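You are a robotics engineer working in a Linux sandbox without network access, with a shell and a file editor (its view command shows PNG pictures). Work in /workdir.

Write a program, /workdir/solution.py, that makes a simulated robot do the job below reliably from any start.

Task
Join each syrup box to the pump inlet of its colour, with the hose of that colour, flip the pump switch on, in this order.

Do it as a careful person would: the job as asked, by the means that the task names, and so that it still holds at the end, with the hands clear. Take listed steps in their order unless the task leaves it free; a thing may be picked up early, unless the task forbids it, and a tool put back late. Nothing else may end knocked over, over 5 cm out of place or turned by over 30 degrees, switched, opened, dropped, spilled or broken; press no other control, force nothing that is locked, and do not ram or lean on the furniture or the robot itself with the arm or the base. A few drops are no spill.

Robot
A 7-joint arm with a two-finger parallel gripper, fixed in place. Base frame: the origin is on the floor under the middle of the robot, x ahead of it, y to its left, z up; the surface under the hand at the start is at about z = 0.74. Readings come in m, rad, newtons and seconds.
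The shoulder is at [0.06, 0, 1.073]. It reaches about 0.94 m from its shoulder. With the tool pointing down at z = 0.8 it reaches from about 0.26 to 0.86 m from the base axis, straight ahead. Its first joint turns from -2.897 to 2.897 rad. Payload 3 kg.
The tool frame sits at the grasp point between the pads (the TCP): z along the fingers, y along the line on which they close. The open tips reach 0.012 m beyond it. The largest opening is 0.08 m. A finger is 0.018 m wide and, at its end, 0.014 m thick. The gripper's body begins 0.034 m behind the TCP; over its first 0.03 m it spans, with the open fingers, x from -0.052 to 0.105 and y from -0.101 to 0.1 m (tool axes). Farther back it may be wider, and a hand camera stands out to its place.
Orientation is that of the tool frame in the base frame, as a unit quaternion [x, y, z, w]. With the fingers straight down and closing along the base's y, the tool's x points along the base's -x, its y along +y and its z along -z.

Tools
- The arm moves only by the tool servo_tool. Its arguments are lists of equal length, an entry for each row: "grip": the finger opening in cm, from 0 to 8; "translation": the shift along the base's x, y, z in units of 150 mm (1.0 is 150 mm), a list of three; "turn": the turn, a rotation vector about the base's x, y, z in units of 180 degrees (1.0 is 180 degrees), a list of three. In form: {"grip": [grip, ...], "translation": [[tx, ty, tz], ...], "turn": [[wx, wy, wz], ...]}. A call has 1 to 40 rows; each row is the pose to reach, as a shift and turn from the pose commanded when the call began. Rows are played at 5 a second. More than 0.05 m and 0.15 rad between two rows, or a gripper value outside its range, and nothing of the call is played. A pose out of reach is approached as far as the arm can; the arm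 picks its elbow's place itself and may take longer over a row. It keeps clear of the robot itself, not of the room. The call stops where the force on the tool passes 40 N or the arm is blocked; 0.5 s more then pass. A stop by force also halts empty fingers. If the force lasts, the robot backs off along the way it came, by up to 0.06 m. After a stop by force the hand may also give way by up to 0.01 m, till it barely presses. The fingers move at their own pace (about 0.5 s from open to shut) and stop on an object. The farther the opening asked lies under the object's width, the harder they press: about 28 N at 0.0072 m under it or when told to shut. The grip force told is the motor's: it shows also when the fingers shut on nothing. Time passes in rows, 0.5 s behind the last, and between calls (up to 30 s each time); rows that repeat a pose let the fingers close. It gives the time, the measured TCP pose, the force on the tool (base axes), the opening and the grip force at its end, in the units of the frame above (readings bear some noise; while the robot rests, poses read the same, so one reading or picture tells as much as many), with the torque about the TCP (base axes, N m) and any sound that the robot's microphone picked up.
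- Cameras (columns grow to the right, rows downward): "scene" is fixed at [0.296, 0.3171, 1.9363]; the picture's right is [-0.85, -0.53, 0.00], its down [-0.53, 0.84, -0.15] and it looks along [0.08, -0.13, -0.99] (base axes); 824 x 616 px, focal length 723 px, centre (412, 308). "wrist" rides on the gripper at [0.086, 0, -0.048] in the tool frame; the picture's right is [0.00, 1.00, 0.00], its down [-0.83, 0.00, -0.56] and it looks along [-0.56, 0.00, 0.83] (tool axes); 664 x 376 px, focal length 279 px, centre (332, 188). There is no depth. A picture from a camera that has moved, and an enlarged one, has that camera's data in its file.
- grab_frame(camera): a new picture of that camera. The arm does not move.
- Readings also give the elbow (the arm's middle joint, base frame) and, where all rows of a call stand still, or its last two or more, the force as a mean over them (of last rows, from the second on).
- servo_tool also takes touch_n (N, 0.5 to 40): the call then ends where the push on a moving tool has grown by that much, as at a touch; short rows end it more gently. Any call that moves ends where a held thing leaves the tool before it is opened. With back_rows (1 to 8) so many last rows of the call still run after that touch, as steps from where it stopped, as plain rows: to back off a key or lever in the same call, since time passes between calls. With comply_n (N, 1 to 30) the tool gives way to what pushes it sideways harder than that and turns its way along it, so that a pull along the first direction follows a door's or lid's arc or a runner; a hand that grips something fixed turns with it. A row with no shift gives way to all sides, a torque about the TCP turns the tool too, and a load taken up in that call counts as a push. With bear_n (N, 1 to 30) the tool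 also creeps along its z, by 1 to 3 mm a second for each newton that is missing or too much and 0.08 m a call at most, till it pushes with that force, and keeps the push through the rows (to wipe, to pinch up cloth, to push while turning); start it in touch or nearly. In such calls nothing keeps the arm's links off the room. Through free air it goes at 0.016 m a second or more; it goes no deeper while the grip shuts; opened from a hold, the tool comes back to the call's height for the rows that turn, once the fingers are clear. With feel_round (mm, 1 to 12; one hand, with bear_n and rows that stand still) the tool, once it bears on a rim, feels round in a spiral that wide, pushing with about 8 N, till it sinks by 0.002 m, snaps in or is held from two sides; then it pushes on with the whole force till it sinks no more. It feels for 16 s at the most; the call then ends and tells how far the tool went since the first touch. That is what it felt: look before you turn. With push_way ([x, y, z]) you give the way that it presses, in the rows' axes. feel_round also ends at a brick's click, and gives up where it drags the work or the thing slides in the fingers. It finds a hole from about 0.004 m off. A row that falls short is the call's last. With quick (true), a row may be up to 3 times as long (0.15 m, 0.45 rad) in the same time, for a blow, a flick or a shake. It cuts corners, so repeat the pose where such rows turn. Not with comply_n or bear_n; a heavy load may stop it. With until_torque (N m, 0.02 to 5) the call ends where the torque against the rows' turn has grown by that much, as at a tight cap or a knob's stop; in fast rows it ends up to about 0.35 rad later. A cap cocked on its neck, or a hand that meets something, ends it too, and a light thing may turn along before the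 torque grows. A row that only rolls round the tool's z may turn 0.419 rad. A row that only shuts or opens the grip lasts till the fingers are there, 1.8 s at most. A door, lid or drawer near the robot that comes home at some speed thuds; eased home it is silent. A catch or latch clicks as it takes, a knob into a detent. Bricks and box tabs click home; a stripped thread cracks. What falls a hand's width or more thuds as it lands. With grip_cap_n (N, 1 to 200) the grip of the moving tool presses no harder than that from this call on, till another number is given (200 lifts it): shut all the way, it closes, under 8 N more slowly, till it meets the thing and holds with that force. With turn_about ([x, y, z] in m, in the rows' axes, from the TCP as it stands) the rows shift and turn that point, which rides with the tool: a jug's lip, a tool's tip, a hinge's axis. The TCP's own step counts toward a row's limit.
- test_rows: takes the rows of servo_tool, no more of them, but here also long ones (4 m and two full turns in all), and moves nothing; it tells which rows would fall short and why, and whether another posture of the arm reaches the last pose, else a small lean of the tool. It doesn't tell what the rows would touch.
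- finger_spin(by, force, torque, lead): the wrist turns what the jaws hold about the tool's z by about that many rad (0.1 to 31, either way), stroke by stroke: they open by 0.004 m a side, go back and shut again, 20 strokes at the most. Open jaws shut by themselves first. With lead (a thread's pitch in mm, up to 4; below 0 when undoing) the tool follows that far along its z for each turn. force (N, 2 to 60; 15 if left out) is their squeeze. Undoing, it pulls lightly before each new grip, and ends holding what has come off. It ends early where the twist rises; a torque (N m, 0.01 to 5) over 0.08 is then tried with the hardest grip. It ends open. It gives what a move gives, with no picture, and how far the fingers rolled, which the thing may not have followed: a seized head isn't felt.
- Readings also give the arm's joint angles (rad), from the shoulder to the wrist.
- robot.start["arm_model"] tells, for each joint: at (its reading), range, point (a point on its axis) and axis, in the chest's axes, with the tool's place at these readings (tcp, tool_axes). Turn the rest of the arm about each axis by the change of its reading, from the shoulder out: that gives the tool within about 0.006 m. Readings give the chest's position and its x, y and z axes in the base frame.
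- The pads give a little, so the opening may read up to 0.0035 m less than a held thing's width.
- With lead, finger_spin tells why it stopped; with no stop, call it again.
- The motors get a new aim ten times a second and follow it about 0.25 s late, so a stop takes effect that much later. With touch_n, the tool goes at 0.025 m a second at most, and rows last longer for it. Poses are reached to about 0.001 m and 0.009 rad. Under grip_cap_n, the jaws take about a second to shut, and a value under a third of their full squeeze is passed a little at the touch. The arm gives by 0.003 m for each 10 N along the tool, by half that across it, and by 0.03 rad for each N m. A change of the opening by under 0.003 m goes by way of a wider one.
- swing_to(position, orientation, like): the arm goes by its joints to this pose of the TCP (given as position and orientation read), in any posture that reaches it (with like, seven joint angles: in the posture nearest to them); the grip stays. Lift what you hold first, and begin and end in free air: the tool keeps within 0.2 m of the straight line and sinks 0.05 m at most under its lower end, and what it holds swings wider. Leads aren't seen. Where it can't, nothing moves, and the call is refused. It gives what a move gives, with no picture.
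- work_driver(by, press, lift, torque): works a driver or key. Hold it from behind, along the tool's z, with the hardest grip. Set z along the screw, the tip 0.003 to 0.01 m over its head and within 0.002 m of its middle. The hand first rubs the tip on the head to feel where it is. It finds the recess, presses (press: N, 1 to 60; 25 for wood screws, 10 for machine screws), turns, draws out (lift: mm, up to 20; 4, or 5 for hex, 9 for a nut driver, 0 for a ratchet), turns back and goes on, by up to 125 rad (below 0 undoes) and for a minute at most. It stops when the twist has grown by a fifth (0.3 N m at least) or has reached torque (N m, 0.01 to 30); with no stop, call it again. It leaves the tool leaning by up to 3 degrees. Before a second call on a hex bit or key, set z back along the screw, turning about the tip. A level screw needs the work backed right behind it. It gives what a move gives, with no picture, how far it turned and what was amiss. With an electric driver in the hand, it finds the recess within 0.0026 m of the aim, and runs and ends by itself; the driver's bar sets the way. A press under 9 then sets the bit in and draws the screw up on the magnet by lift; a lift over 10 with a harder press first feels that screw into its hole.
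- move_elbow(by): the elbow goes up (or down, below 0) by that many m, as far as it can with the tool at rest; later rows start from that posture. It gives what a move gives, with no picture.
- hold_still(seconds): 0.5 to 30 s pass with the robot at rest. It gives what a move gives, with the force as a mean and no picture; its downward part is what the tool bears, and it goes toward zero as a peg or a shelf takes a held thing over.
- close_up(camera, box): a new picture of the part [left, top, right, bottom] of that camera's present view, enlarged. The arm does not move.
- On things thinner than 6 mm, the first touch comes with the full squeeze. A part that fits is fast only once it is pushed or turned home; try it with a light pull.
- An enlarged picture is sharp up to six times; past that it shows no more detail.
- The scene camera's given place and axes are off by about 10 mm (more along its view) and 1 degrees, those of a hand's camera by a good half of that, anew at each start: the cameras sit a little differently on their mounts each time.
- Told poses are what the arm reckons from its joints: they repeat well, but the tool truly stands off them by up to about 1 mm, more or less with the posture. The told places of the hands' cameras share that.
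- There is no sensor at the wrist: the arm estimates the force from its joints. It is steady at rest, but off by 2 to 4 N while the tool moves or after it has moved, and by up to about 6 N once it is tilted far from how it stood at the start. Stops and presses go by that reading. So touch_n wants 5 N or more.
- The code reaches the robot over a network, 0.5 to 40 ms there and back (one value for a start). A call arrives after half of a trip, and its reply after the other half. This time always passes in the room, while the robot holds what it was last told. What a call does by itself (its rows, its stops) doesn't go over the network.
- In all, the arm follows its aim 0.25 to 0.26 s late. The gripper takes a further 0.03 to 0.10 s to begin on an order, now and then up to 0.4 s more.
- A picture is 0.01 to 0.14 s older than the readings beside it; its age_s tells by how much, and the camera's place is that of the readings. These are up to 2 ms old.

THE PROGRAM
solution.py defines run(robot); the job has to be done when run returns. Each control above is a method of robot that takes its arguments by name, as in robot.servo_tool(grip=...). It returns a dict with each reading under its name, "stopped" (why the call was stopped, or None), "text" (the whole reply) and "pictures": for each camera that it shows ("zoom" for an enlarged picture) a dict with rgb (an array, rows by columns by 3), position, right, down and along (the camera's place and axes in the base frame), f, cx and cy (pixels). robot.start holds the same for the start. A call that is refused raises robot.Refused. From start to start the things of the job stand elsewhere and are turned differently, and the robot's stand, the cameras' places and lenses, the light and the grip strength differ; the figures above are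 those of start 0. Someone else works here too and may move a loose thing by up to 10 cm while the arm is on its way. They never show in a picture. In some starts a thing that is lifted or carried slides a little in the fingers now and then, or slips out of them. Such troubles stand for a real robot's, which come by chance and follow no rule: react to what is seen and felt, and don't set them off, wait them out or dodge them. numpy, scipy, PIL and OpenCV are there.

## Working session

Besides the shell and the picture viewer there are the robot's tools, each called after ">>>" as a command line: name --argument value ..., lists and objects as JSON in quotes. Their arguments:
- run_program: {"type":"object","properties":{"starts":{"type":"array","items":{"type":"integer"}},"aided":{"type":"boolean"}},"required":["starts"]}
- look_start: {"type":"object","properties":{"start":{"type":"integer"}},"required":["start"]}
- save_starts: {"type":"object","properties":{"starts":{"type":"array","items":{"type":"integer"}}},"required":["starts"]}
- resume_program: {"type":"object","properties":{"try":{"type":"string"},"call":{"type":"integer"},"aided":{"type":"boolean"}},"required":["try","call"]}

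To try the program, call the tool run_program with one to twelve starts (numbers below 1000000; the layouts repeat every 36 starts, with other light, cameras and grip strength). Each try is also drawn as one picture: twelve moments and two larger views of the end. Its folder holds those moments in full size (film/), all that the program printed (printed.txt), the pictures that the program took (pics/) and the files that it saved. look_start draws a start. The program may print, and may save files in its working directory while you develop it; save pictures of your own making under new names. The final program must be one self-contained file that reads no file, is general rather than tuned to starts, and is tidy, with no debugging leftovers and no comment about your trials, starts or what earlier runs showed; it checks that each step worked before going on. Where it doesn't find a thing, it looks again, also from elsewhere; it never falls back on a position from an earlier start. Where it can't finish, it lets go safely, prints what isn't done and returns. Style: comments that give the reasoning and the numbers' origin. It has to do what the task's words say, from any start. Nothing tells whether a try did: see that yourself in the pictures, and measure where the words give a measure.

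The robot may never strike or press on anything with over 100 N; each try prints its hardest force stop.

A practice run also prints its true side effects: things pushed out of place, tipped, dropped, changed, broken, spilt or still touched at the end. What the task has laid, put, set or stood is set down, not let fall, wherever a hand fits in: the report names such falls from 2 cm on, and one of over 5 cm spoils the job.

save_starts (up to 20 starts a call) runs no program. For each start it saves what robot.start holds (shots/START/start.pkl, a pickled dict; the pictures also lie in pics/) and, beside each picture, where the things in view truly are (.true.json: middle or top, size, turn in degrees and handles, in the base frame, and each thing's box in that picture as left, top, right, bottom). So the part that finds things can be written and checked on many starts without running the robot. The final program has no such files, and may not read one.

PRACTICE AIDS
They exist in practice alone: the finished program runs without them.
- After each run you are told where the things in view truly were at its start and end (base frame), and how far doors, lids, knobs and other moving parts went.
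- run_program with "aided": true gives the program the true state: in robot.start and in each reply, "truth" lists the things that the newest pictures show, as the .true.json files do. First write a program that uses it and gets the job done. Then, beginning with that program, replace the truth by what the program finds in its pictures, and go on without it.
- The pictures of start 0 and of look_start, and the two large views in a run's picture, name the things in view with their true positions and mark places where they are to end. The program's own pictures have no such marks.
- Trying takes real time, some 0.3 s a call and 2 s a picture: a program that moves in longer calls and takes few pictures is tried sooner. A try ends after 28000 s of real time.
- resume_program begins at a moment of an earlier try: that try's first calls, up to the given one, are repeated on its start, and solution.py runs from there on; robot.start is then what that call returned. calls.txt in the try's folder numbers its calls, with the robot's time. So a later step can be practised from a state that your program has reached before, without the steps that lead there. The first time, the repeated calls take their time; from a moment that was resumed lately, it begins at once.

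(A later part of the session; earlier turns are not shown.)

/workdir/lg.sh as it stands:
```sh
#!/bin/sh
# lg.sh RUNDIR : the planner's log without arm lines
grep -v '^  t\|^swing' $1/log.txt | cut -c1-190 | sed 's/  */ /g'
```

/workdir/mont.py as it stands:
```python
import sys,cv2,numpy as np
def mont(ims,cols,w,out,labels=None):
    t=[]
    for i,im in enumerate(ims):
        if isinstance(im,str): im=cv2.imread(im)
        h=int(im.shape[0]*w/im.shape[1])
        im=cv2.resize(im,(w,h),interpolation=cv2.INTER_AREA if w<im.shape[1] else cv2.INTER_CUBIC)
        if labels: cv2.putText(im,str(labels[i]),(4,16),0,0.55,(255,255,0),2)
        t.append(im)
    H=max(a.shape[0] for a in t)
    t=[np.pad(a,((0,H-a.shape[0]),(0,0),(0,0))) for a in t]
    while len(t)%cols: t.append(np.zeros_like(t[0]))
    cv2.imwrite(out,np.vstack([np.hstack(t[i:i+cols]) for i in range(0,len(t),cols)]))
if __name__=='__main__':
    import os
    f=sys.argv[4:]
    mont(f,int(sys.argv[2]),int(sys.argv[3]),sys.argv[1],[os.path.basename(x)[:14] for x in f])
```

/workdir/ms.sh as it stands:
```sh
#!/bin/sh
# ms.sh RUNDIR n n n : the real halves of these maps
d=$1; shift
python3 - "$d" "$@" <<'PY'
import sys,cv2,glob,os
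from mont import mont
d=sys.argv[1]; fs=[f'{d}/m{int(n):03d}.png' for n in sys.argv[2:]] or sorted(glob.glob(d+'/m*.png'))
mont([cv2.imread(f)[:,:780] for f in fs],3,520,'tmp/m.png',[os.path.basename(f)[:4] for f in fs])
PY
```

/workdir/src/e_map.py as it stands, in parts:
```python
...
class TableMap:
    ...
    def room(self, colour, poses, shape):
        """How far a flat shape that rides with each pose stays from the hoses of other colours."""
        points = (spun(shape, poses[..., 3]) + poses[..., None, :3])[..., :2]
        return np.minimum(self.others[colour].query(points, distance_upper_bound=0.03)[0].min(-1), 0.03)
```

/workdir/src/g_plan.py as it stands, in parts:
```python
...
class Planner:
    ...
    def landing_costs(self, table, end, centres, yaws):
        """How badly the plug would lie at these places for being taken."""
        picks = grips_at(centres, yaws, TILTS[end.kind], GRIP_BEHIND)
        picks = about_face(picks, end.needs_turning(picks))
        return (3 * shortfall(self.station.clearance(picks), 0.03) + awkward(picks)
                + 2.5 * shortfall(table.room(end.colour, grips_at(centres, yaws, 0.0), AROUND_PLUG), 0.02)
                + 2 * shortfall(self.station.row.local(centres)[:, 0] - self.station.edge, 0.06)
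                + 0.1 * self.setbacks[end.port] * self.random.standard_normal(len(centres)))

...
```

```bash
    sc = View(job.robot.start['pictures']['scene']); c = sc.project(job.arm.aim[:3] * [1, 1, 0] + 0.78 * UP)
    x, y = int(np.clip(c[0] - 165, 0, 824 - 330)), int(np.clip(c[1] - 123, 0, 616 - 247))
    Q = job.robot.close_up(camera='scene', box=[x, y, x + 330, y + 247])['pictures']['zoom']['rgb']
    cv2.imwrite('b%03d_%s.jpg' % (DBG.n, name), np.hstack([P, cv2.resize(Q, (503, 376))])[..., ::-1]); DBG.n += 1
DBG.both = _dbgboth

def _dbgshift(st, cost, way, end, centre, yaw):
    row = st.row; L = lambda p: np.round(row.local(p[:3])[:2] * 1e3); A = lambda a: round(np.degrees(wrap(a - row.yaw)))
    grip, goal = way[0], way[-1]
    DBG.log('fetch?' if len(way) > 5 else 'shift?', end.port, 'seen' if end.seen else 'GUESS', 'cost %.1f' % cost, 'plug', L(end.plug.centre), A(end.plug.yaw), 'to', L(centre), A(yaw), 'grip', L(grip), A(grip[3]), round(np.degrees(grip[4])), 'z%.0f' % ((grip[2] - TABLE) * 1e3), 'to', L(goal), A(goal[3]))
    if hasattr(DBG, 'pair'):
        im = DBG.pair[0]
        cv2.arrowedLine(im, DBG.cell(grip[:3]), DBG.cell(goal[:3]), (255, 0, 255), 1)
        cv2.line(im, DBG.cell(grip[:3] + 0.026 * heading(grip[3] + np.pi / 2)), DBG.cell(grip[:3] - 0.026 * heading(grip[3] + np.pi / 2)), (255, 0, 255), 2)
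        cv2.arrowedLine(im, DBG.cell(centre), DBG.cell(centre + 0.03 * heading(yaw)), (255, 255, 0), 2)
        cv2.imwrite(DBG.last, np.hstack(DBG.pair))
'''+s[j:]
s=s.replace('DBG.steps = 9','DBG.steps = 9; DBG.rounds = 1')
open('/workdir/src/dbg.py','w').write(s)
E
cat > t_plan.py <<'E'
from lib import *
from lib import _dbgdraw
import re
ims=[]
for f in sys.argv[1:]:
    class R: start=pickle.load(open('shots/%d/start.pkl'%(int(re.search(r'start(\d+)',f).group(1))%36),'rb'))
    arm=Arm(R)
    views,st=load_map(f); T=TableMap(views,st); P=Planner(arm,st); DBG.pair=_dbgdraw(T,st); DBG.last='tmp/x.png'
    side=np.sign(np.mean([st.row.local(w.origin)[1] for w in views])); print(f)
    free={c:sum((c,k) not in st.seated for k in TILTS) for c in HUES if st.side_of(c)==side}
    cs=[c for c in free if free[c]==2] or [c for c in free if free[c]]
    t=time.time(); e,way=P.choose(T,cs,True); print('  ->',e and e.port,way is not None,'%.1fs'%(time.time()-t))
    ims.append(DBG.pair[0])
mont(ims,2,780,'tmp/m.png')
E
./build.sh && python3 t_plan.py runs/017_start33/d0{00,08,17,19,36,39,40,41}_map.pkl
```

```text
runs/017_start33/d000_map.pkl
pick? ('red', 'box') [-170.  465.  749.] yaw 88 facing 21  clear 0.035 beside 0.000 0 True
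pick? ('red', 'inlet') [-155.  104.  748.] yaw -83 facing 48 turned clear 0.057 beside 0.007 0 True
pick? ('brown', 'box') [-187.  445.  749.] yaw 102 facing 35  clear 0.043 beside 0.000 0 True
pick? ('brown', 'inlet') [-194.   89.  749.] yaw -96 facing 32 turned clear 0.087 beside 0.003 0 True
pick? ('blue', 'box') [-94. 373. 749.] yaw 86 facing 27  clear -0.020 beside 0.030 0 True
pick? ('blue', 'inlet') [-94.  15. 749.] yaw -89 facing 55 turned clear -0.005 beside 0.016 0 True
  -> ('red', 'inlet') False 0.2s
runs/017_start33/d008_map.pkl
pick? ('blue', 'box') [-95. 375. 748.] yaw 87 facing 28  clear -0.020 beside 0.030 0 True
pick? ('blue', 'inlet') [-96.  14. 750.] yaw -87 facing 56 turned clear -0.004 beside 0.000 0 True
shift? ('blue', 'inlet') seen cost 1.6 plug [-96.  14.] -87 to [-139.  134.] -87 grip [-112.  226.] 35 0 z13 to [-176.  346.] 35
  -> ('blue', 'inlet') True 0.4s
runs/017_start33/d017_map.pkl
pick? ('orange', 'box') [ -78. -372.  748.] yaw -89 facing -73  clear -0.022 beside 0.030 0 True
pick? ('orange', 'inlet') [-60. -18. 753.] yaw 88 facing 60  clear -0.040 beside 0.000 0 True
shift? ('orange', 'inlet') seen cost 2.2 plug [-60. -18.] 88 to [-129. -198.] 88 grip [ -81. -230.] -19 0 z13 to [-171. -410.] -19
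  -> ('orange', 'inlet') True 0.7s
runs/017_start33/d019_map.pkl
pick? ('blue', 'box') [-94. 376. 748.] yaw 89 facing 30  clear -0.023 beside 0.030 0 True
pick? ('blue', 'inlet') [-96.  15. 750.] yaw -85 facing 58 turned clear -0.003 beside 0.000 0 True
shift? ('blue', 'inlet') seen cost 1.6 plug [-96.  15.] -85 to [-129.  135.] -85 grip [-105.  231.] 37 0 z13 to [-160.  351.] 37
  -> ('blue', 'inlet') True 0.5s
runs/017_start33/d036_map.pkl
fetch? ('blue', 'inlet') GUESS cost 3.4 plug [-344.   64.] -161 to [-192. -106.] -110 grip [-231.  138.] 74 0 z13 to [-146.   18.] 125
fetch? ('brown', 'box') GUESS cost 2.5 plug [-360.   69.] 171 to [-168.  287.] 90 grip [-229.   24.] 131 0 z13 to [-168.  148.] 49
  -> ('blue', 'inlet') True 0.7s
runs/017_start33/d039_map.pkl
  -> None False 0.0s
runs/017_start33/d040_map.pkl
  -> None False 0.0s
runs/017_start33/d041_map.pkl
fetch? ('blue', 'inlet') GUESS cost 4.0 plug [-362.  127.] -172 to [-190. -107.] -110 grip [-227.  169.] 25 0 z13 to [-142.   24.] 87
fetch? ('brown', 'box') GUESS cost 6.8 plug [-350.  -76.] -163 to [-164.  303.] 95 grip [-229.  -65.] -177 25 z16 to [-154.  183.] 80
  -> ('blue', 'inlet') True 1.6s
```

View /workdir/tmp/m.png

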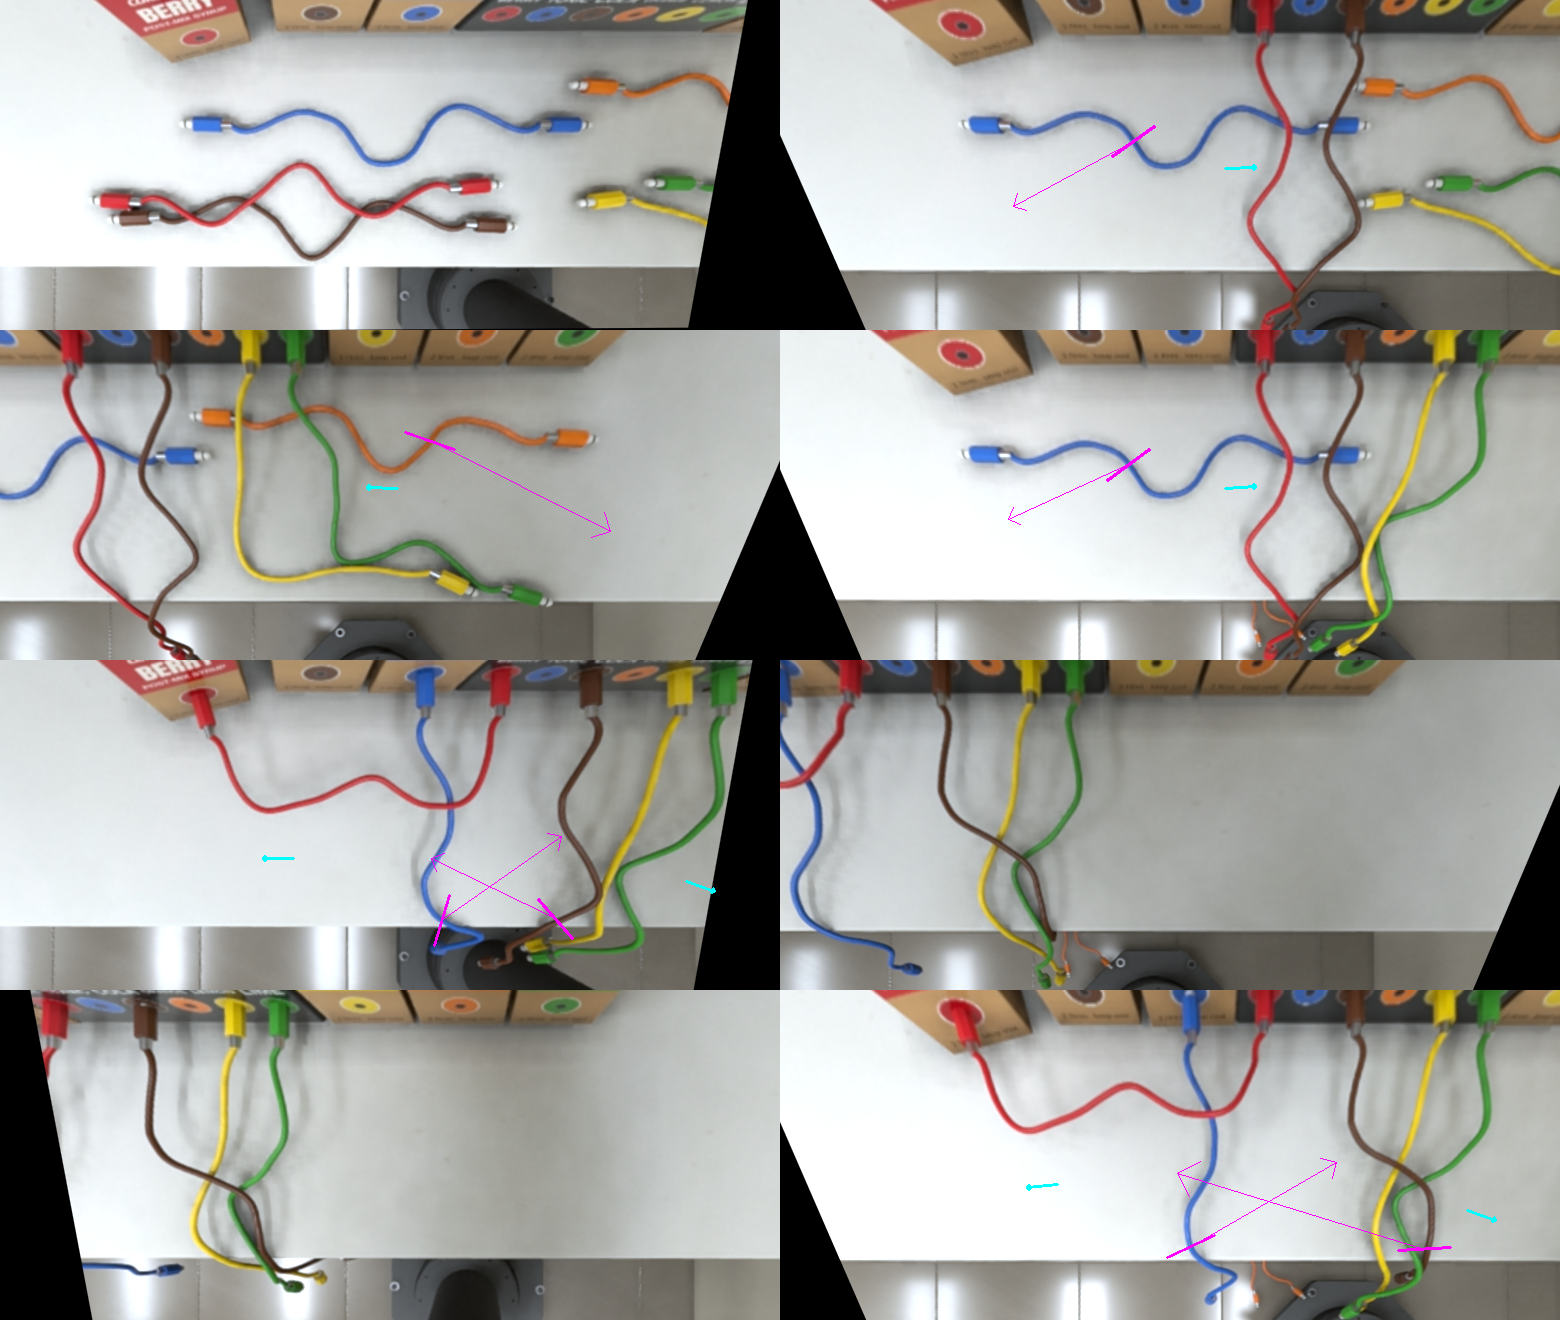

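```bash
cd /workdir && sed -i 's/distance_upper_bound=0.03)\[0\].min(-1), 0.03)/distance_upper_bound=0.04)[0].min(-1), 0.04)/' src/e_map.py && sed -i 's/+ 2.5 \* shortfall(table.room(end.colour, grips_at(centres, yaws, 0.0), AROUND_PLUG), 0.02)/+ 3 * shortfall(table.room(end.colour, grips_at(centres, yaws, 0.0), AROUND_PLUG), 0.04) ** 1.5/' src/g_plan.py && ./build.sh && python3 t_plan.py runs/017_start33/d0{08,17,19,36}_map.pkl | grep -v ^pick
```

```text
runs/017_start33/d008_map.pkl
shift? ('blue', 'inlet') seen cost 1.7 plug [-96.  14.] -87 to [-129.  154.] -87 grip [-112.  226.] 35 0 z13 to [-166.  366.] 35
  -> ('blue', 'inlet') True 0.5s
runs/017_start33/d017_map.pkl
shift? ('orange', 'inlet') seen cost 3.0 plug [-60. -18.] 88 to [-129. -198.] 88 grip [ -81. -230.] -19 0 z13 to [-171. -410.] -19
  -> ('orange', 'inlet') True 0.7s
runs/017_start33/d019_map.pkl
shift? ('blue', 'inlet') seen cost 1.7 plug [-96.  15.] -85 to [-129.  155.] -85 grip [-105.  231.] 37 0 z13 to [-160.  371.] 37
  -> ('blue', 'inlet') True 0.5s
runs/017_start33/d036_map.pkl
fetch? ('blue', 'inlet') GUESS cost 3.6 plug [-344.   64.] -161 to [-192.  449.] 110 grip [-231.  138.] -126 0 z13 to [-146.  325.] 145
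fetch? ('brown', 'box') GUESS cost 3.1 plug [-360.   69.] 171 to [-191.  299.] 110 grip [-229.   24.] 131 0 z13 to [-144.  169.] 69
  -> ('blue', 'inlet') True 1.1s
```

>>> run_program --starts '[69,41,36,40]'

```text
start 69: the program ran to its end; ended at 602 s after 513 calls; force stops 0; side effects: none; picture: runs/018_start69/film.png
truly, at the start (base frame, m): brown hose middle [0.333, 0.517, 0.744]; brown hose plug middle [0.337, 0.695, 0.748], turned 3.0 degrees; brown hose plug middle [0.33, 0.339, 0.748], turned 178.0 degrees; orange hose middle [0.455, 0.056, 0.744]; orange hose plug middle [0.468, 0.234, 0.748], turned -3.0 degrees; orange hose plug middle [0.448, -0.122, 0.748], turned 177.0 degrees; red hose middle [0.356, 0.535, 0.748]; red hose plug middle [0.353, 0.714, 0.748], turned 176.0 degrees; red hose plug middle [0.369, 0.355, 0.748], turned 6.0 degrees; green hose middle [0.369, -0.02, 0.744]; green hose plug middle [0.372, 0.158, 0.748], turned 0.0 degrees; green hose plug middle [0.372, -0.198, 0.748], turned 180.0 degrees; blue hose middle [0.426, 0.444, 0.744]; blue hose plug middle [0.43, 0.624, 0.748], turned -2.0 degrees; blue hose plug middle [0.43, 0.266, 0.748], turned -180.0 degrees; yellow hose middle [0.334, 0.044, 0.746]
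truly, at the end (base frame, m): brown hose middle [0.368, 0.441, 0.756]; brown hose plug middle [0.513, 0.512, 0.785], turned -90.0 degrees; brown hose plug middle [0.296, 0.289, 0.748], turned 168.0 degrees; orange hose middle [0.346, 0.175, 0.748]; orange hose plug middle [0.512, 0.229, 0.785], turned -88.0 degrees; orange hose plug middle [0.22, 0.122, 0.645], turned 70.0 degrees; red hose middle [0.35, 0.523, 0.745]; red hose plug middle [0.344, 0.7, 0.748], turned 178.0 degrees; red hose plug middle [0.36, 0.345, 0.748], turned 5.0 degrees; green hose middle [0.365, 0.073, 0.761]; green hose plug middle [0.513, 0.15, 0.785], turned -89.0 degrees; green hose plug middle [0.263, -0.061, 0.727], turned 142.0 degrees; blue hose middle [0.391, 0.401, 0.761]; blue hose plug middle [0.378, 0.565, 0.749], turned -8.0 degrees; blue hose plug middle [0.513, 0.31, 0.785], turned -91.0 degrees; yellow hose middle [0.405, 0.135, 0.778]
Stopped: the arm found no way
6 False ['snap', 'snap', 'snap', 'snap', 'snap', 'snap']

start 41: the program ran to its end; ended at 869 s after 721 calls; force stops 0; side effects: none; picture: runs/018_start41/film.png
truly, at the start (base frame, m): brown hose middle [-0.015, 0.539, 0.744]; brown hose plug middle [-0.143, 0.663, 0.748], turned 47.0 degrees; brown hose plug middle [0.118, 0.42, 0.748], turned -133.0 degrees; orange hose middle [0.452, 0.277, 0.744]; orange hose plug middle [0.332, 0.409, 0.748], turned 43.0 degrees; orange hose plug middle [0.576, 0.15, 0.748], turned -137.0 degrees; red hose middle [0.067, 0.564, 0.744]; red hose plug middle [-0.064, 0.684, 0.748], turned 49.0 degrees; red hose plug middle [0.203, 0.449, 0.748], turned -131.0 degrees; green hose middle [0.345, 0.204, 0.744]; green hose plug middle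 [0.205, 0.314, 0.748], turned 53.0 degrees; green hose plug middle [0.49, 0.1, 0.748], turned -127.0 degrees; blue hose middle [0.104, 0.629, 0.744]; blue hose plug middle [-0.032, 0.744, 0.748], turned 51.0 degrees; blue hose plug middle [0.244, 0.519, 0.748], turned -129.0 degrees; yellow hose middle [0.398, 0.262, 0.744]
truly, at the end (base frame, m): brown hose middle [0.148, 0.554, 0.779]; brown hose plug middle [0.107, 0.689, 0.785], turned -43.0 degrees; brown hose plug middle [0.277, 0.518, 0.785], turned -45.0 degrees; orange hose middle [0.259, 0.328, 0.762]; orange hose plug middle [0.306, 0.49, 0.785], turned -44.0 degrees; orange hose plug middle [0.244, 0.163, 0.725], turned 173.0 degrees; red hose middle [0.076, 0.606, 0.777]; red hose plug middle [0.043, 0.752, 0.785], turned -44.0 degrees; red hose plug middle [0.221, 0.575, 0.785], turned -47.0 degrees; green hose middle [0.251, 0.302, 0.747]; green hose plug middle [0.363, 0.433, 0.785], turned -45.0 degrees; green hose plug middle [0.18, 0.197, 0.636], turned 122.0 degrees; blue hose middle [0.135, 0.517, 0.765]; blue hose plug middle [0.169, 0.626, 0.785], turned -47.0 degrees; blue hose plug middle [0.249, 0.546, 0.785], turned -45.0 degrees; yellow hose middle [0.302, 0.348, 0.771]
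Stopped: not all plugs could be joined
10 False ['snap', 'snap', 'snap', 'snap', 'snap', 'snap', 'snap', 'snap', 'snap', 'thud', 'snap']

start 36: the program ran to its end; ended at 778 s after 681 calls; force stops 0; side effects: none; picture: runs/018_start36/film.png
truly, at the start (base frame, m): brown hose middle [0.321, 0.387, 0.744]; brown hose plug middle [0.315, 0.565, 0.748], turned 3.0 degrees; brown hose plug middle [0.335, 0.21, 0.748], turned -177.0 degrees; orange hose middle [0.447, -0.117, 0.744]; orange hose plug middle [0.45, 0.062, 0.748], turned 0.0 degrees; orange hose plug middle [0.452, -0.294, 0.748], turned -180.0 degrees; red hose middle [0.448, 0.296, 0.751]; red hose plug middle [0.413, 0.471, 0.749], turned 15.0 degrees; red hose plug middle [0.49, 0.123, 0.748], turned -170.0 degrees; green hose middle [0.331, -0.053, 0.744]; green hose plug middle [0.342, 0.125, 0.748], turned -2.0 degrees; green hose plug middle [0.328, -0.231, 0.748], turned 178.0 degrees; blue hose middle [0.444, 0.422, 0.744]; blue hose plug middle [0.436, 0.6, 0.748], turned 4.0 degrees; blue hose plug middle [0.459, 0.245, 0.748], turned -176.0 degrees; yellow hose middle [0.41, -0.13, 0.744]
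truly, at the end (base frame, m): brown hose middle [0.337, 0.166, 0.745]; brown hose plug middle [0.211, 0.157, 0.63], turned 115.0 degrees; brown hose plug middle [0.513, 0.17, 0.785], turned -90.0 degrees; orange hose middle [0.432, 0.008, 0.775]; orange hose plug middle [0.513, 0.129, 0.785], turned -88.0 degrees; orange hose plug middle [0.512, -0.112, 0.785], turned -91.0 degrees; red hose middle [0.376, 0.38, 0.764]; red hose plug middle [0.493, 0.502, 0.785], turned -78.0 degrees; red hose plug middle [0.302, 0.221, 0.748], turned 149.0 degrees; green hose middle [0.341, 0.045, 0.746]; green hose plug middle [0.513, 0.05, 0.785], turned -90.0 degrees; green hose plug middle [0.215, 0.022, 0.638], turned 71.0 degrees; blue hose middle [0.409, 0.271, 0.768]; blue hose plug middle [0.513, 0.322, 0.784], turned -90.0 degrees; blue hose plug middle [0.511, 0.21, 0.785], turned -90.0 degrees; yellow hose middle [0.423, 0.053, 0.78]
Stopped: not all plugs could be joined
9 False ['snap', 'snap', 'snap', 'snap', 'snap', 'snap', 'snap', 'snap', 'thud', 'snap']

start 40: the program ran to its end; ended at 738 s after 662 calls; force stops 0; side effects: none; picture: runs/018_start40/film.png
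truly, at the start (base frame, m): brown hose middle [0.26, 0.411, 0.752]; brown hose plug middle [0.15, 0.551, 0.748], turned 39.0 degrees; brown hose plug middle [0.371, 0.272, 0.748], turned -142.0 degrees; orange hose middle [0.736, 0.092, 0.744]; orange hose plug middle [0.611, 0.219, 0.748], turned 46.0 degrees; orange hose plug middle [0.866, -0.029, 0.748], turned -134.0 degrees; red hose middle [0.326, 0.356, 0.744]; red hose plug middle [0.206, 0.488, 0.748], turned 43.0 degrees; red hose plug middle [0.451, 0.229, 0.748], turned -137.0 degrees; green hose middle [0.524, 0.058, 0.744]; green hose plug middle [0.402, 0.187, 0.748], turned 44.0 degrees; green hose plug middle [0.651, -0.067, 0.748], turned -136.0 degrees; blue hose middle [0.358, 0.492, 0.744]; blue hose plug middle [0.298, 0.661, 0.748], turned 29.0 degrees; blue hose plug middle [0.475, 0.352, 0.748], turned -150.0 degrees; yellow hose middle [0.626, 0.11, 0.744]
truly, at the end (base frame, m): brown hose middle [0.417, 0.335, 0.782]; brown hose plug middle [0.39, 0.477, 0.784], turned -45.0 degrees; brown hose plug middle [0.56, 0.306, 0.785], turned -46.0 degrees; orange hose middle [0.618, 0.133, 0.774]; orange hose plug middle [0.589, 0.277, 0.785], turned -43.0 degrees; orange hose plug middle [0.76, 0.105, 0.784], turned -44.0 degrees; red hose middle [0.36, 0.396, 0.771]; red hose plug middle [0.326, 0.54, 0.785], turned -44.0 degrees; red hose plug middle [0.504, 0.363, 0.785], turned -46.0 degrees; green hose middle [0.694, 0.092, 0.776]; green hose plug middle [0.646, 0.221, 0.785], turned -44.0 degrees; green hose plug middle [0.822, 0.042, 0.785], turned -47.0 degrees; blue hose middle [0.406, 0.316, 0.769]; blue hose plug middle [0.453, 0.413, 0.784], turned -44.0 degrees; blue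 hose plug middle [0.531, 0.334, 0.785], turned -46.0 degrees; yellow hose middle [0.585, 0.137, 0.771]
12 True ['snap', 'snap', 'snap', 'snap', 'snap', 'snap', 'snap', 'snap', 'snap', 'snap', 'snap', 'snap', 'click']
```

```bash
cd /workdir; ./lg.sh runs/018_start69 | grep -v '^fit\|^aim\|^box\|^pick' | tail -50; tail -12 runs/018_start69/log.txt | cut -c1-260; ./ms.sh runs/018_start69
```

```text
MOVE ('orange', 'inlet')
MAP m038
shift? ('orange', 'inlet') GUESS cost 3.1 plug [-169. -146.] 90 to [-131. -186.] 90 grip [-194. -334.] 32 0 z13 to [-137. -374.] 32
MOVE ('orange', 'inlet')
TROUBLE the way down was blocked
MAP m039
shift? ('orange', 'inlet') seen cost 2.1 plug [-168. -193.] 87 to [-131. -193.] 87 grip [-170. -268.] 109 0 z13 to [-125. -268.] 109
MOVE ('orange', 'inlet')
MAP m042
JOIN ('orange', 'inlet')
SEATED ('orange', 'inlet')
MAP m046
fetch? ('yellow', 'box') GUESS cost 1.7 plug [-366. -59.] 180 to [-155. -347.] -95 grip [-225. -33.] 36 0 z14 to [-143. -207.] 121
fetch? ('orange', 'box') seen cost 2.3 plug [-226. -265.] -98 to [-149. -309.] -95 grip [-199. -93.] -66 0 z13 to [-136. -157.] -62
MOVE ('yellow', 'box')
MAP m051
JOIN ('yellow', 'box')
refused it found no way there; nothing moved [-1.42 0.56 1.36 2.74 -2.12 0.5 1.82]
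refused it found no way there; nothing moved [-1.42 0.56 1.36 2.74 -2.12 0.5 1.82]
SEATED ('yellow', 'box')
MAP m055
fetch? ('green', 'box') GUESS cost 2.2 plug [-345. -209.] -160 to [-159. -385.] -95 grip [-229. -152.] 63 25 z16 to [-148. -254.] 128
MOVE ('green', 'box')
TROUBLE a pose is out of reach
MAP m056
fetch? ('green', 'box') GUESS cost 2.6 plug [-343. -210.] -160 to [-144. -399.] -100 grip [-234. -163.] -146 25 z16 to [-122. -277.] -86
fetch? ('orange', 'box') GUESS cost 4.5 plug [-331. -162.] -154 to [-138. -314.] -95 grip [-188. -46.] -9 25 z16 to [-122. -138.] 50
MOVE ('green', 'box')
TROUBLE a pose is out of reach
MAP m057
fetch? ('green', 'box') GUESS cost 3.2 plug [-345. -209.] -160 to [-159. -385.] -95 grip [-229. -152.] 63 25 z16 to [-148. -254.] 128
fetch? ('orange', 'box') GUESS cost 4.6 plug [-332. -162.] -154 to [-138. -314.] -95 grip [-187. -46.] -11 25 z16 to [-122. -137.] 48
MOVE ('green', 'box')
TROUBLE a pose is out of reach
MAP m058
fetch? ('orange', 'box') GUESS cost 5.3 plug [-331. -163.] -154 to [-184. -303.] -110 grip [-193. -48.] 3 25 z16 to [-125. -142.] 47
fetch? ('green', 'box') GUESS cost 3.5 plug [-343. -209.] -160 to [-146. -399.] -100 grip [-239. -171.] -161 25 z16 to [-126. -284.] -100
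MOVE ('green', 'box')
TROUBLE the arm found no way
TROUBLE the arm found no way
TROUBLE the arm found no way
TROUBLE the arm found no way
TROUBLE the arm found no way
TROUBLE the arm found no way
TROUBLE the arm found no way
TROUBLE the arm found no way
TROUBLE the arm found no way
TROUBLE the arm found no way
TROUBLE the arm found no way
TROUBLE the arm found no way
  t595.9 [0.3539, 0.3903, 1.0301] [-57.6, 3.2, -3.9] F [0.1, 0.5, 0.7] w 0.0263 q [-0.4, 1.4, 1.9, 2.1, -1.2, 1.8, -3.5]   
  t596.7 [0.3539, 0.3902, 1.0302] [-57.1, 2.7, -4.2] F [0.4, 1.7, -0.4] w 0.0263 q [-0.4, 1.4, 1.9, 2.1, -1.2, 1.8, -3.5]   
swing by rows
  t597.9 [0.3521, 0.3903, 1.0305] [-46.2, -0.6, -3.4] F [0.1, 1.1, 2.1] w 0.0263 q [-0.3, 1.7, 2.0, 2.2, -1.4, 2.1, -3.6]    row 3 (row 3: joint 2, 7 at its end (1 is at the shoulder); short by 0.002 m and 0.105 rad)
TROUBLE the arm found no way
  t598.6 [0.3519, 0.3903, 1.0305] [-46.2, -0.4, -3.4] F [0.0, 1.0, 1.8] w 0.0263 q [-0.3, 1.7, 2.0, 2.2, -1.4, 2.1, -3.6]   
swing [ 0.9 -0.  -0.   2.2  0.2  1.1  0.8] margin 0.82
  t599.8 [0.354, 0.3898, 1.0298] [-57.1, 2.9, -3.8] F [-0.8, 0.2, 2.1] w 0.0263 q [-0.4, 1.4, 1.9, 2.2, -1.2, 1.8, -3.5]   
  t600.6 [0.3542, 0.3897, 1.0299] [-57.1, 2.4, -4.2] F [-0.3, 0.7, 1.4] w 0.0263 q [-0.4, 1.4, 1.9, 2.2, -1.2, 1.8, -3.5]   
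swing by rows
  t601.8 [0.3522, 0.3903, 1.0305] [-46.3, -0.2, -3.3] F [-0.5, 1.0, 1.1] w 0.0263 q [-0.3, 1.7, 2.0, 2.2, -1.4, 2.0, -3.6]    row 3 (row 3: joint 2, 7 at its end (1 is at the shoulder); short by 0.002 m and 0.105 rad)
  t602.5 [0.352, 0.3899, 1.0308] [-46.3, -0.4, -3.4] F [-0.9, 0.3, 0.5] w 0.0263 q [-0.3, 1.7, 2.0, 2.2, -1.4, 2.0, -3.6]   
```

View /workdir/tmp/m.png

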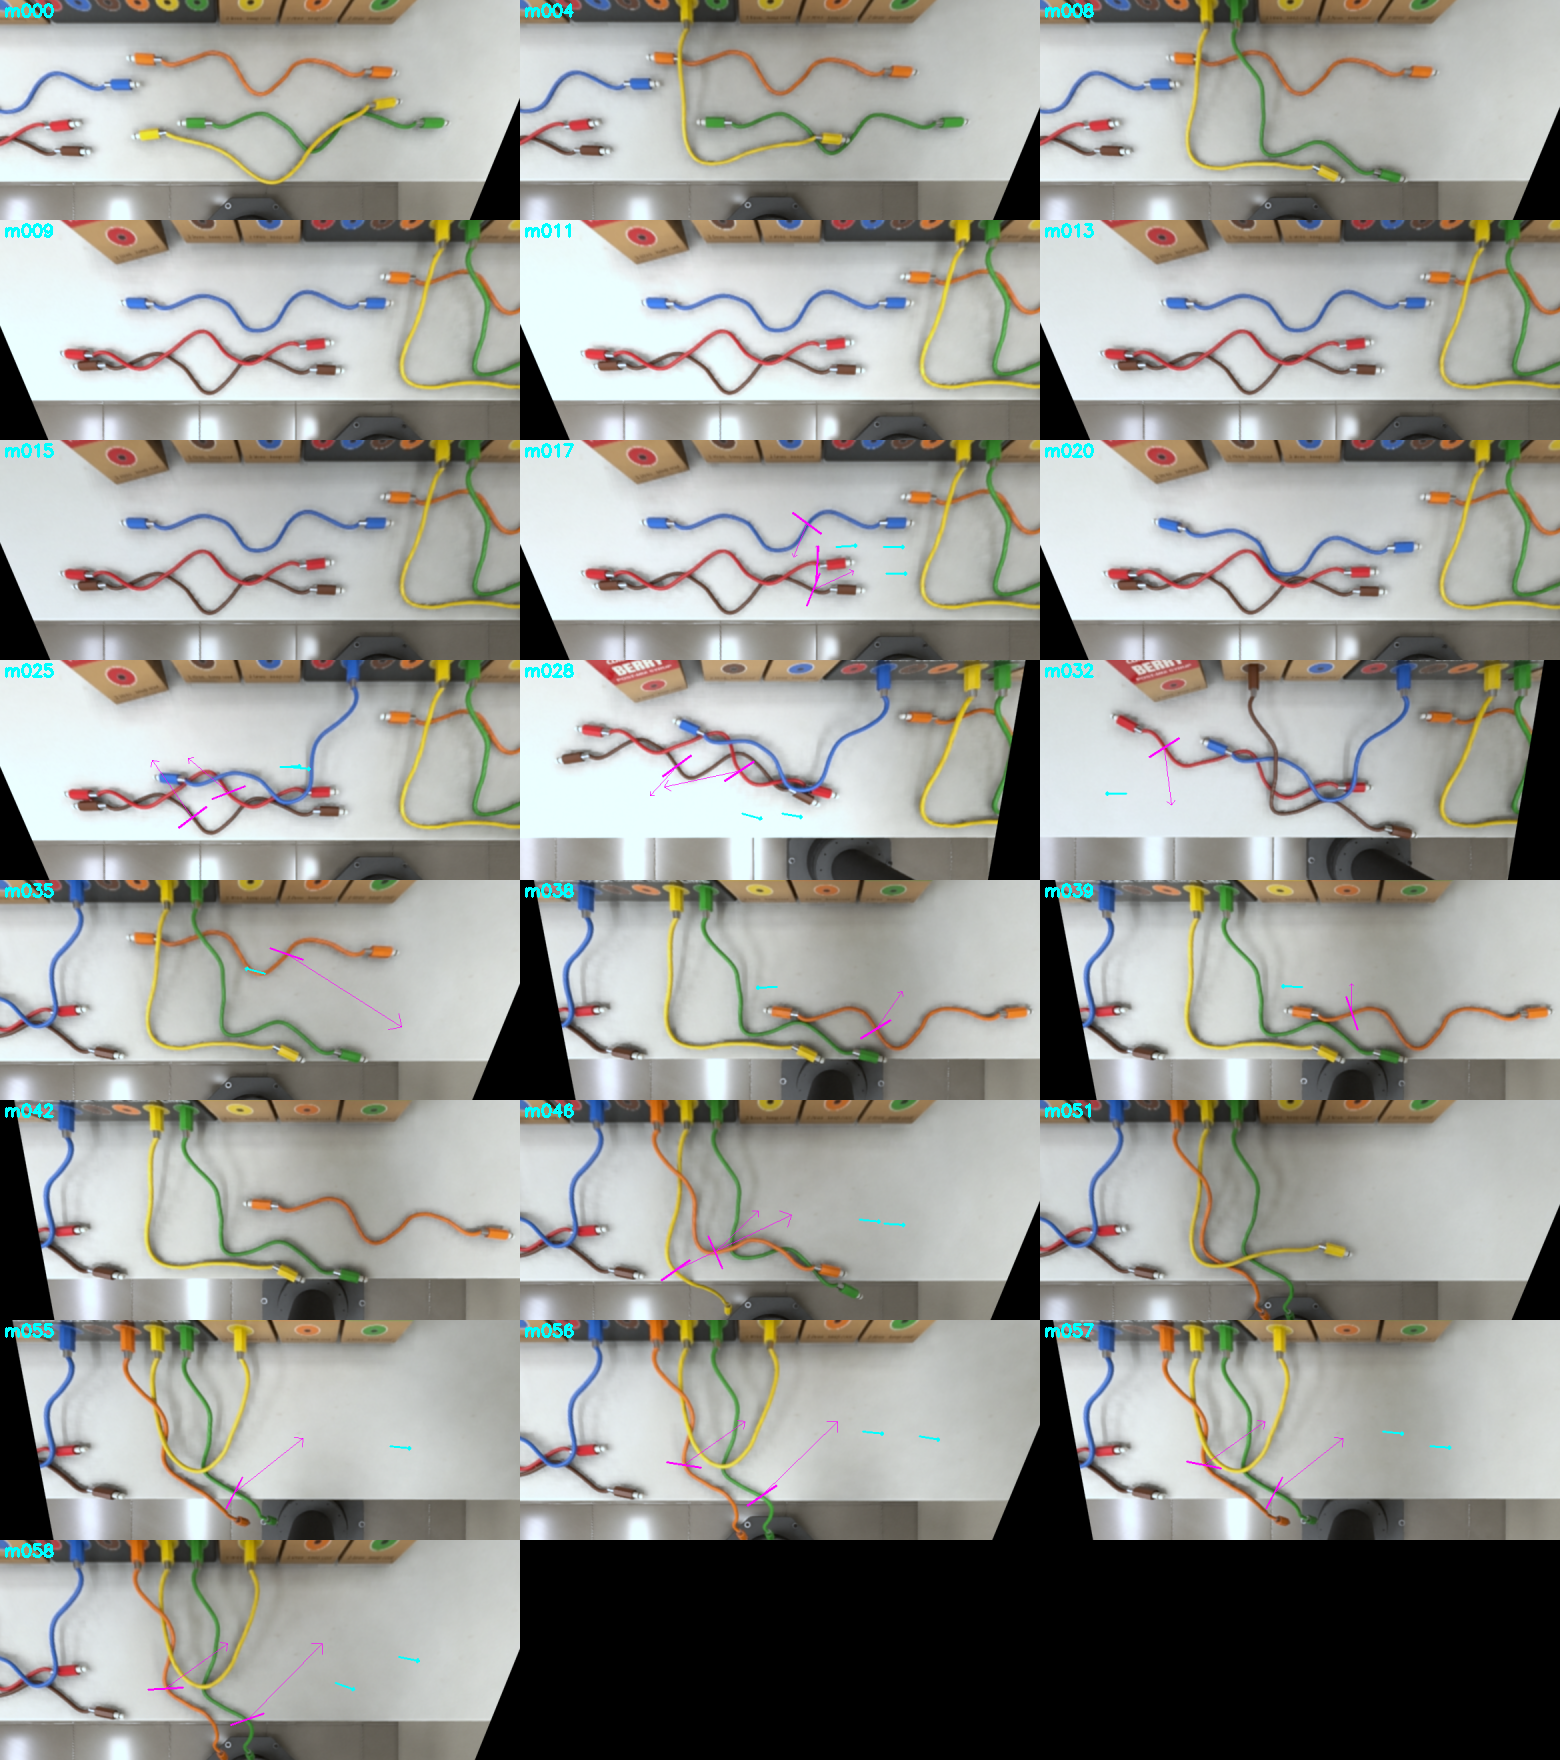

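```bash
cd /workdir && ./lg.sh runs/018_start69 | grep -v '^aim\|^box\|^pick' | sed -n 10,52p; python3 mont.py tmp/m.png 2 752 runs/018_start69/f01[0246].jpg runs/018_start69/f02[1-3].jpg runs/018_start69/f001.jpg
```

```text
fit green [0.3729 0.1577 0.7471] [89.8 -1.4] agree 30.5
SEATED ('green', 'inlet')
MAP m008
MAP m009
JOIN ('red', 'inlet')
fit red [0.369 0.3562 0.7487] [-83.6 10.4] agree 37.5
TROUBLE the plug lies too steeply
MAP m011
JOIN ('brown', 'inlet')
fit brown [0.3306 0.3413 0.7464] [-92.2 9. ] agree 38.0
TROUBLE the plug lies too steeply
MAP m013
JOIN ('red', 'inlet')
fit red [0.3695 0.3556 0.7505] [-83.3 12. ] agree 38.0
TROUBLE the plug lies too steeply
MAP m015
JOIN ('brown', 'inlet')
fit brown [0.3303 0.341 0.7476] [-92.5 9.6] agree 38.0
TROUBLE the plug lies too steeply
MAP m017
shift? ('blue', 'inlet') seen cost 1.9 plug [-94. 15.] -90 to [-131. 35.] -90 grip [-95. 149.] -37 0 z13 to [-146. 169.] -37
shift? ('brown', 'inlet') seen cost 3.1 plug [-194. 91.] -90 to [-171. 31.] -90 grip [-195. 140.] 69 0 z13 to [-167. 80.] 69
shift? ('red', 'inlet') seen cost 2.3 plug [-156. 106.] -85 to [-131. 106.] -85 grip [-156. 134.] 87 0 z13 to [-128. 134.] 87
MOVE ('blue', 'inlet')
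MAP m020
JOIN ('blue', 'inlet')
fit blue [0.3946 0.287 0.7434] [-86.6 5.6] agree 41.0
FEEL
SEATED ('blue', 'inlet')
MAP m025
shift? ('brown', 'inlet') seen cost 3.6 plug [-196. 85.] -94 to [-131. 145.] -94 grip [-206. 291.] 37 0 z13 to [-120. 351.] 37
shift? ('red', 'inlet') seen cost 4.1 plug [-168. 99.] -88 to [-131. 159.] -88 grip [-169. 237.] 21 0 z13 to [-118. 297.] 21
MOVE ('brown', 'inlet')
MAP m028
shift? ('red', 'inlet') seen cost 6.5 plug [-168. 126.] -94 to [-201. 246.] -104 grip [-137. 251.] 34 0 z14 to [-161. 364.] 24
shift? ('brown', 'inlet') GUESS cost 3.4 plug [-177. 147.] -99 to [-201. 187.] -99 grip [-129. 345.] 36 0 z13 to [-173. 385.] 36
JOIN ('brown', 'box')
fit brown [0.4078 0.7519 0.7467] [99.4 -2.2] agree 35.0
SEATED ('brown', 'box')
MAP m032
shift? ('red', 'box') seen cost 2.1 plug [-64. 451.] 64 to [-171. 451.] 89 grip [-101. 393.] 32 0 z13 to [-187. 383.] 57
MOVE ('red', 'box')
MAP m035
```

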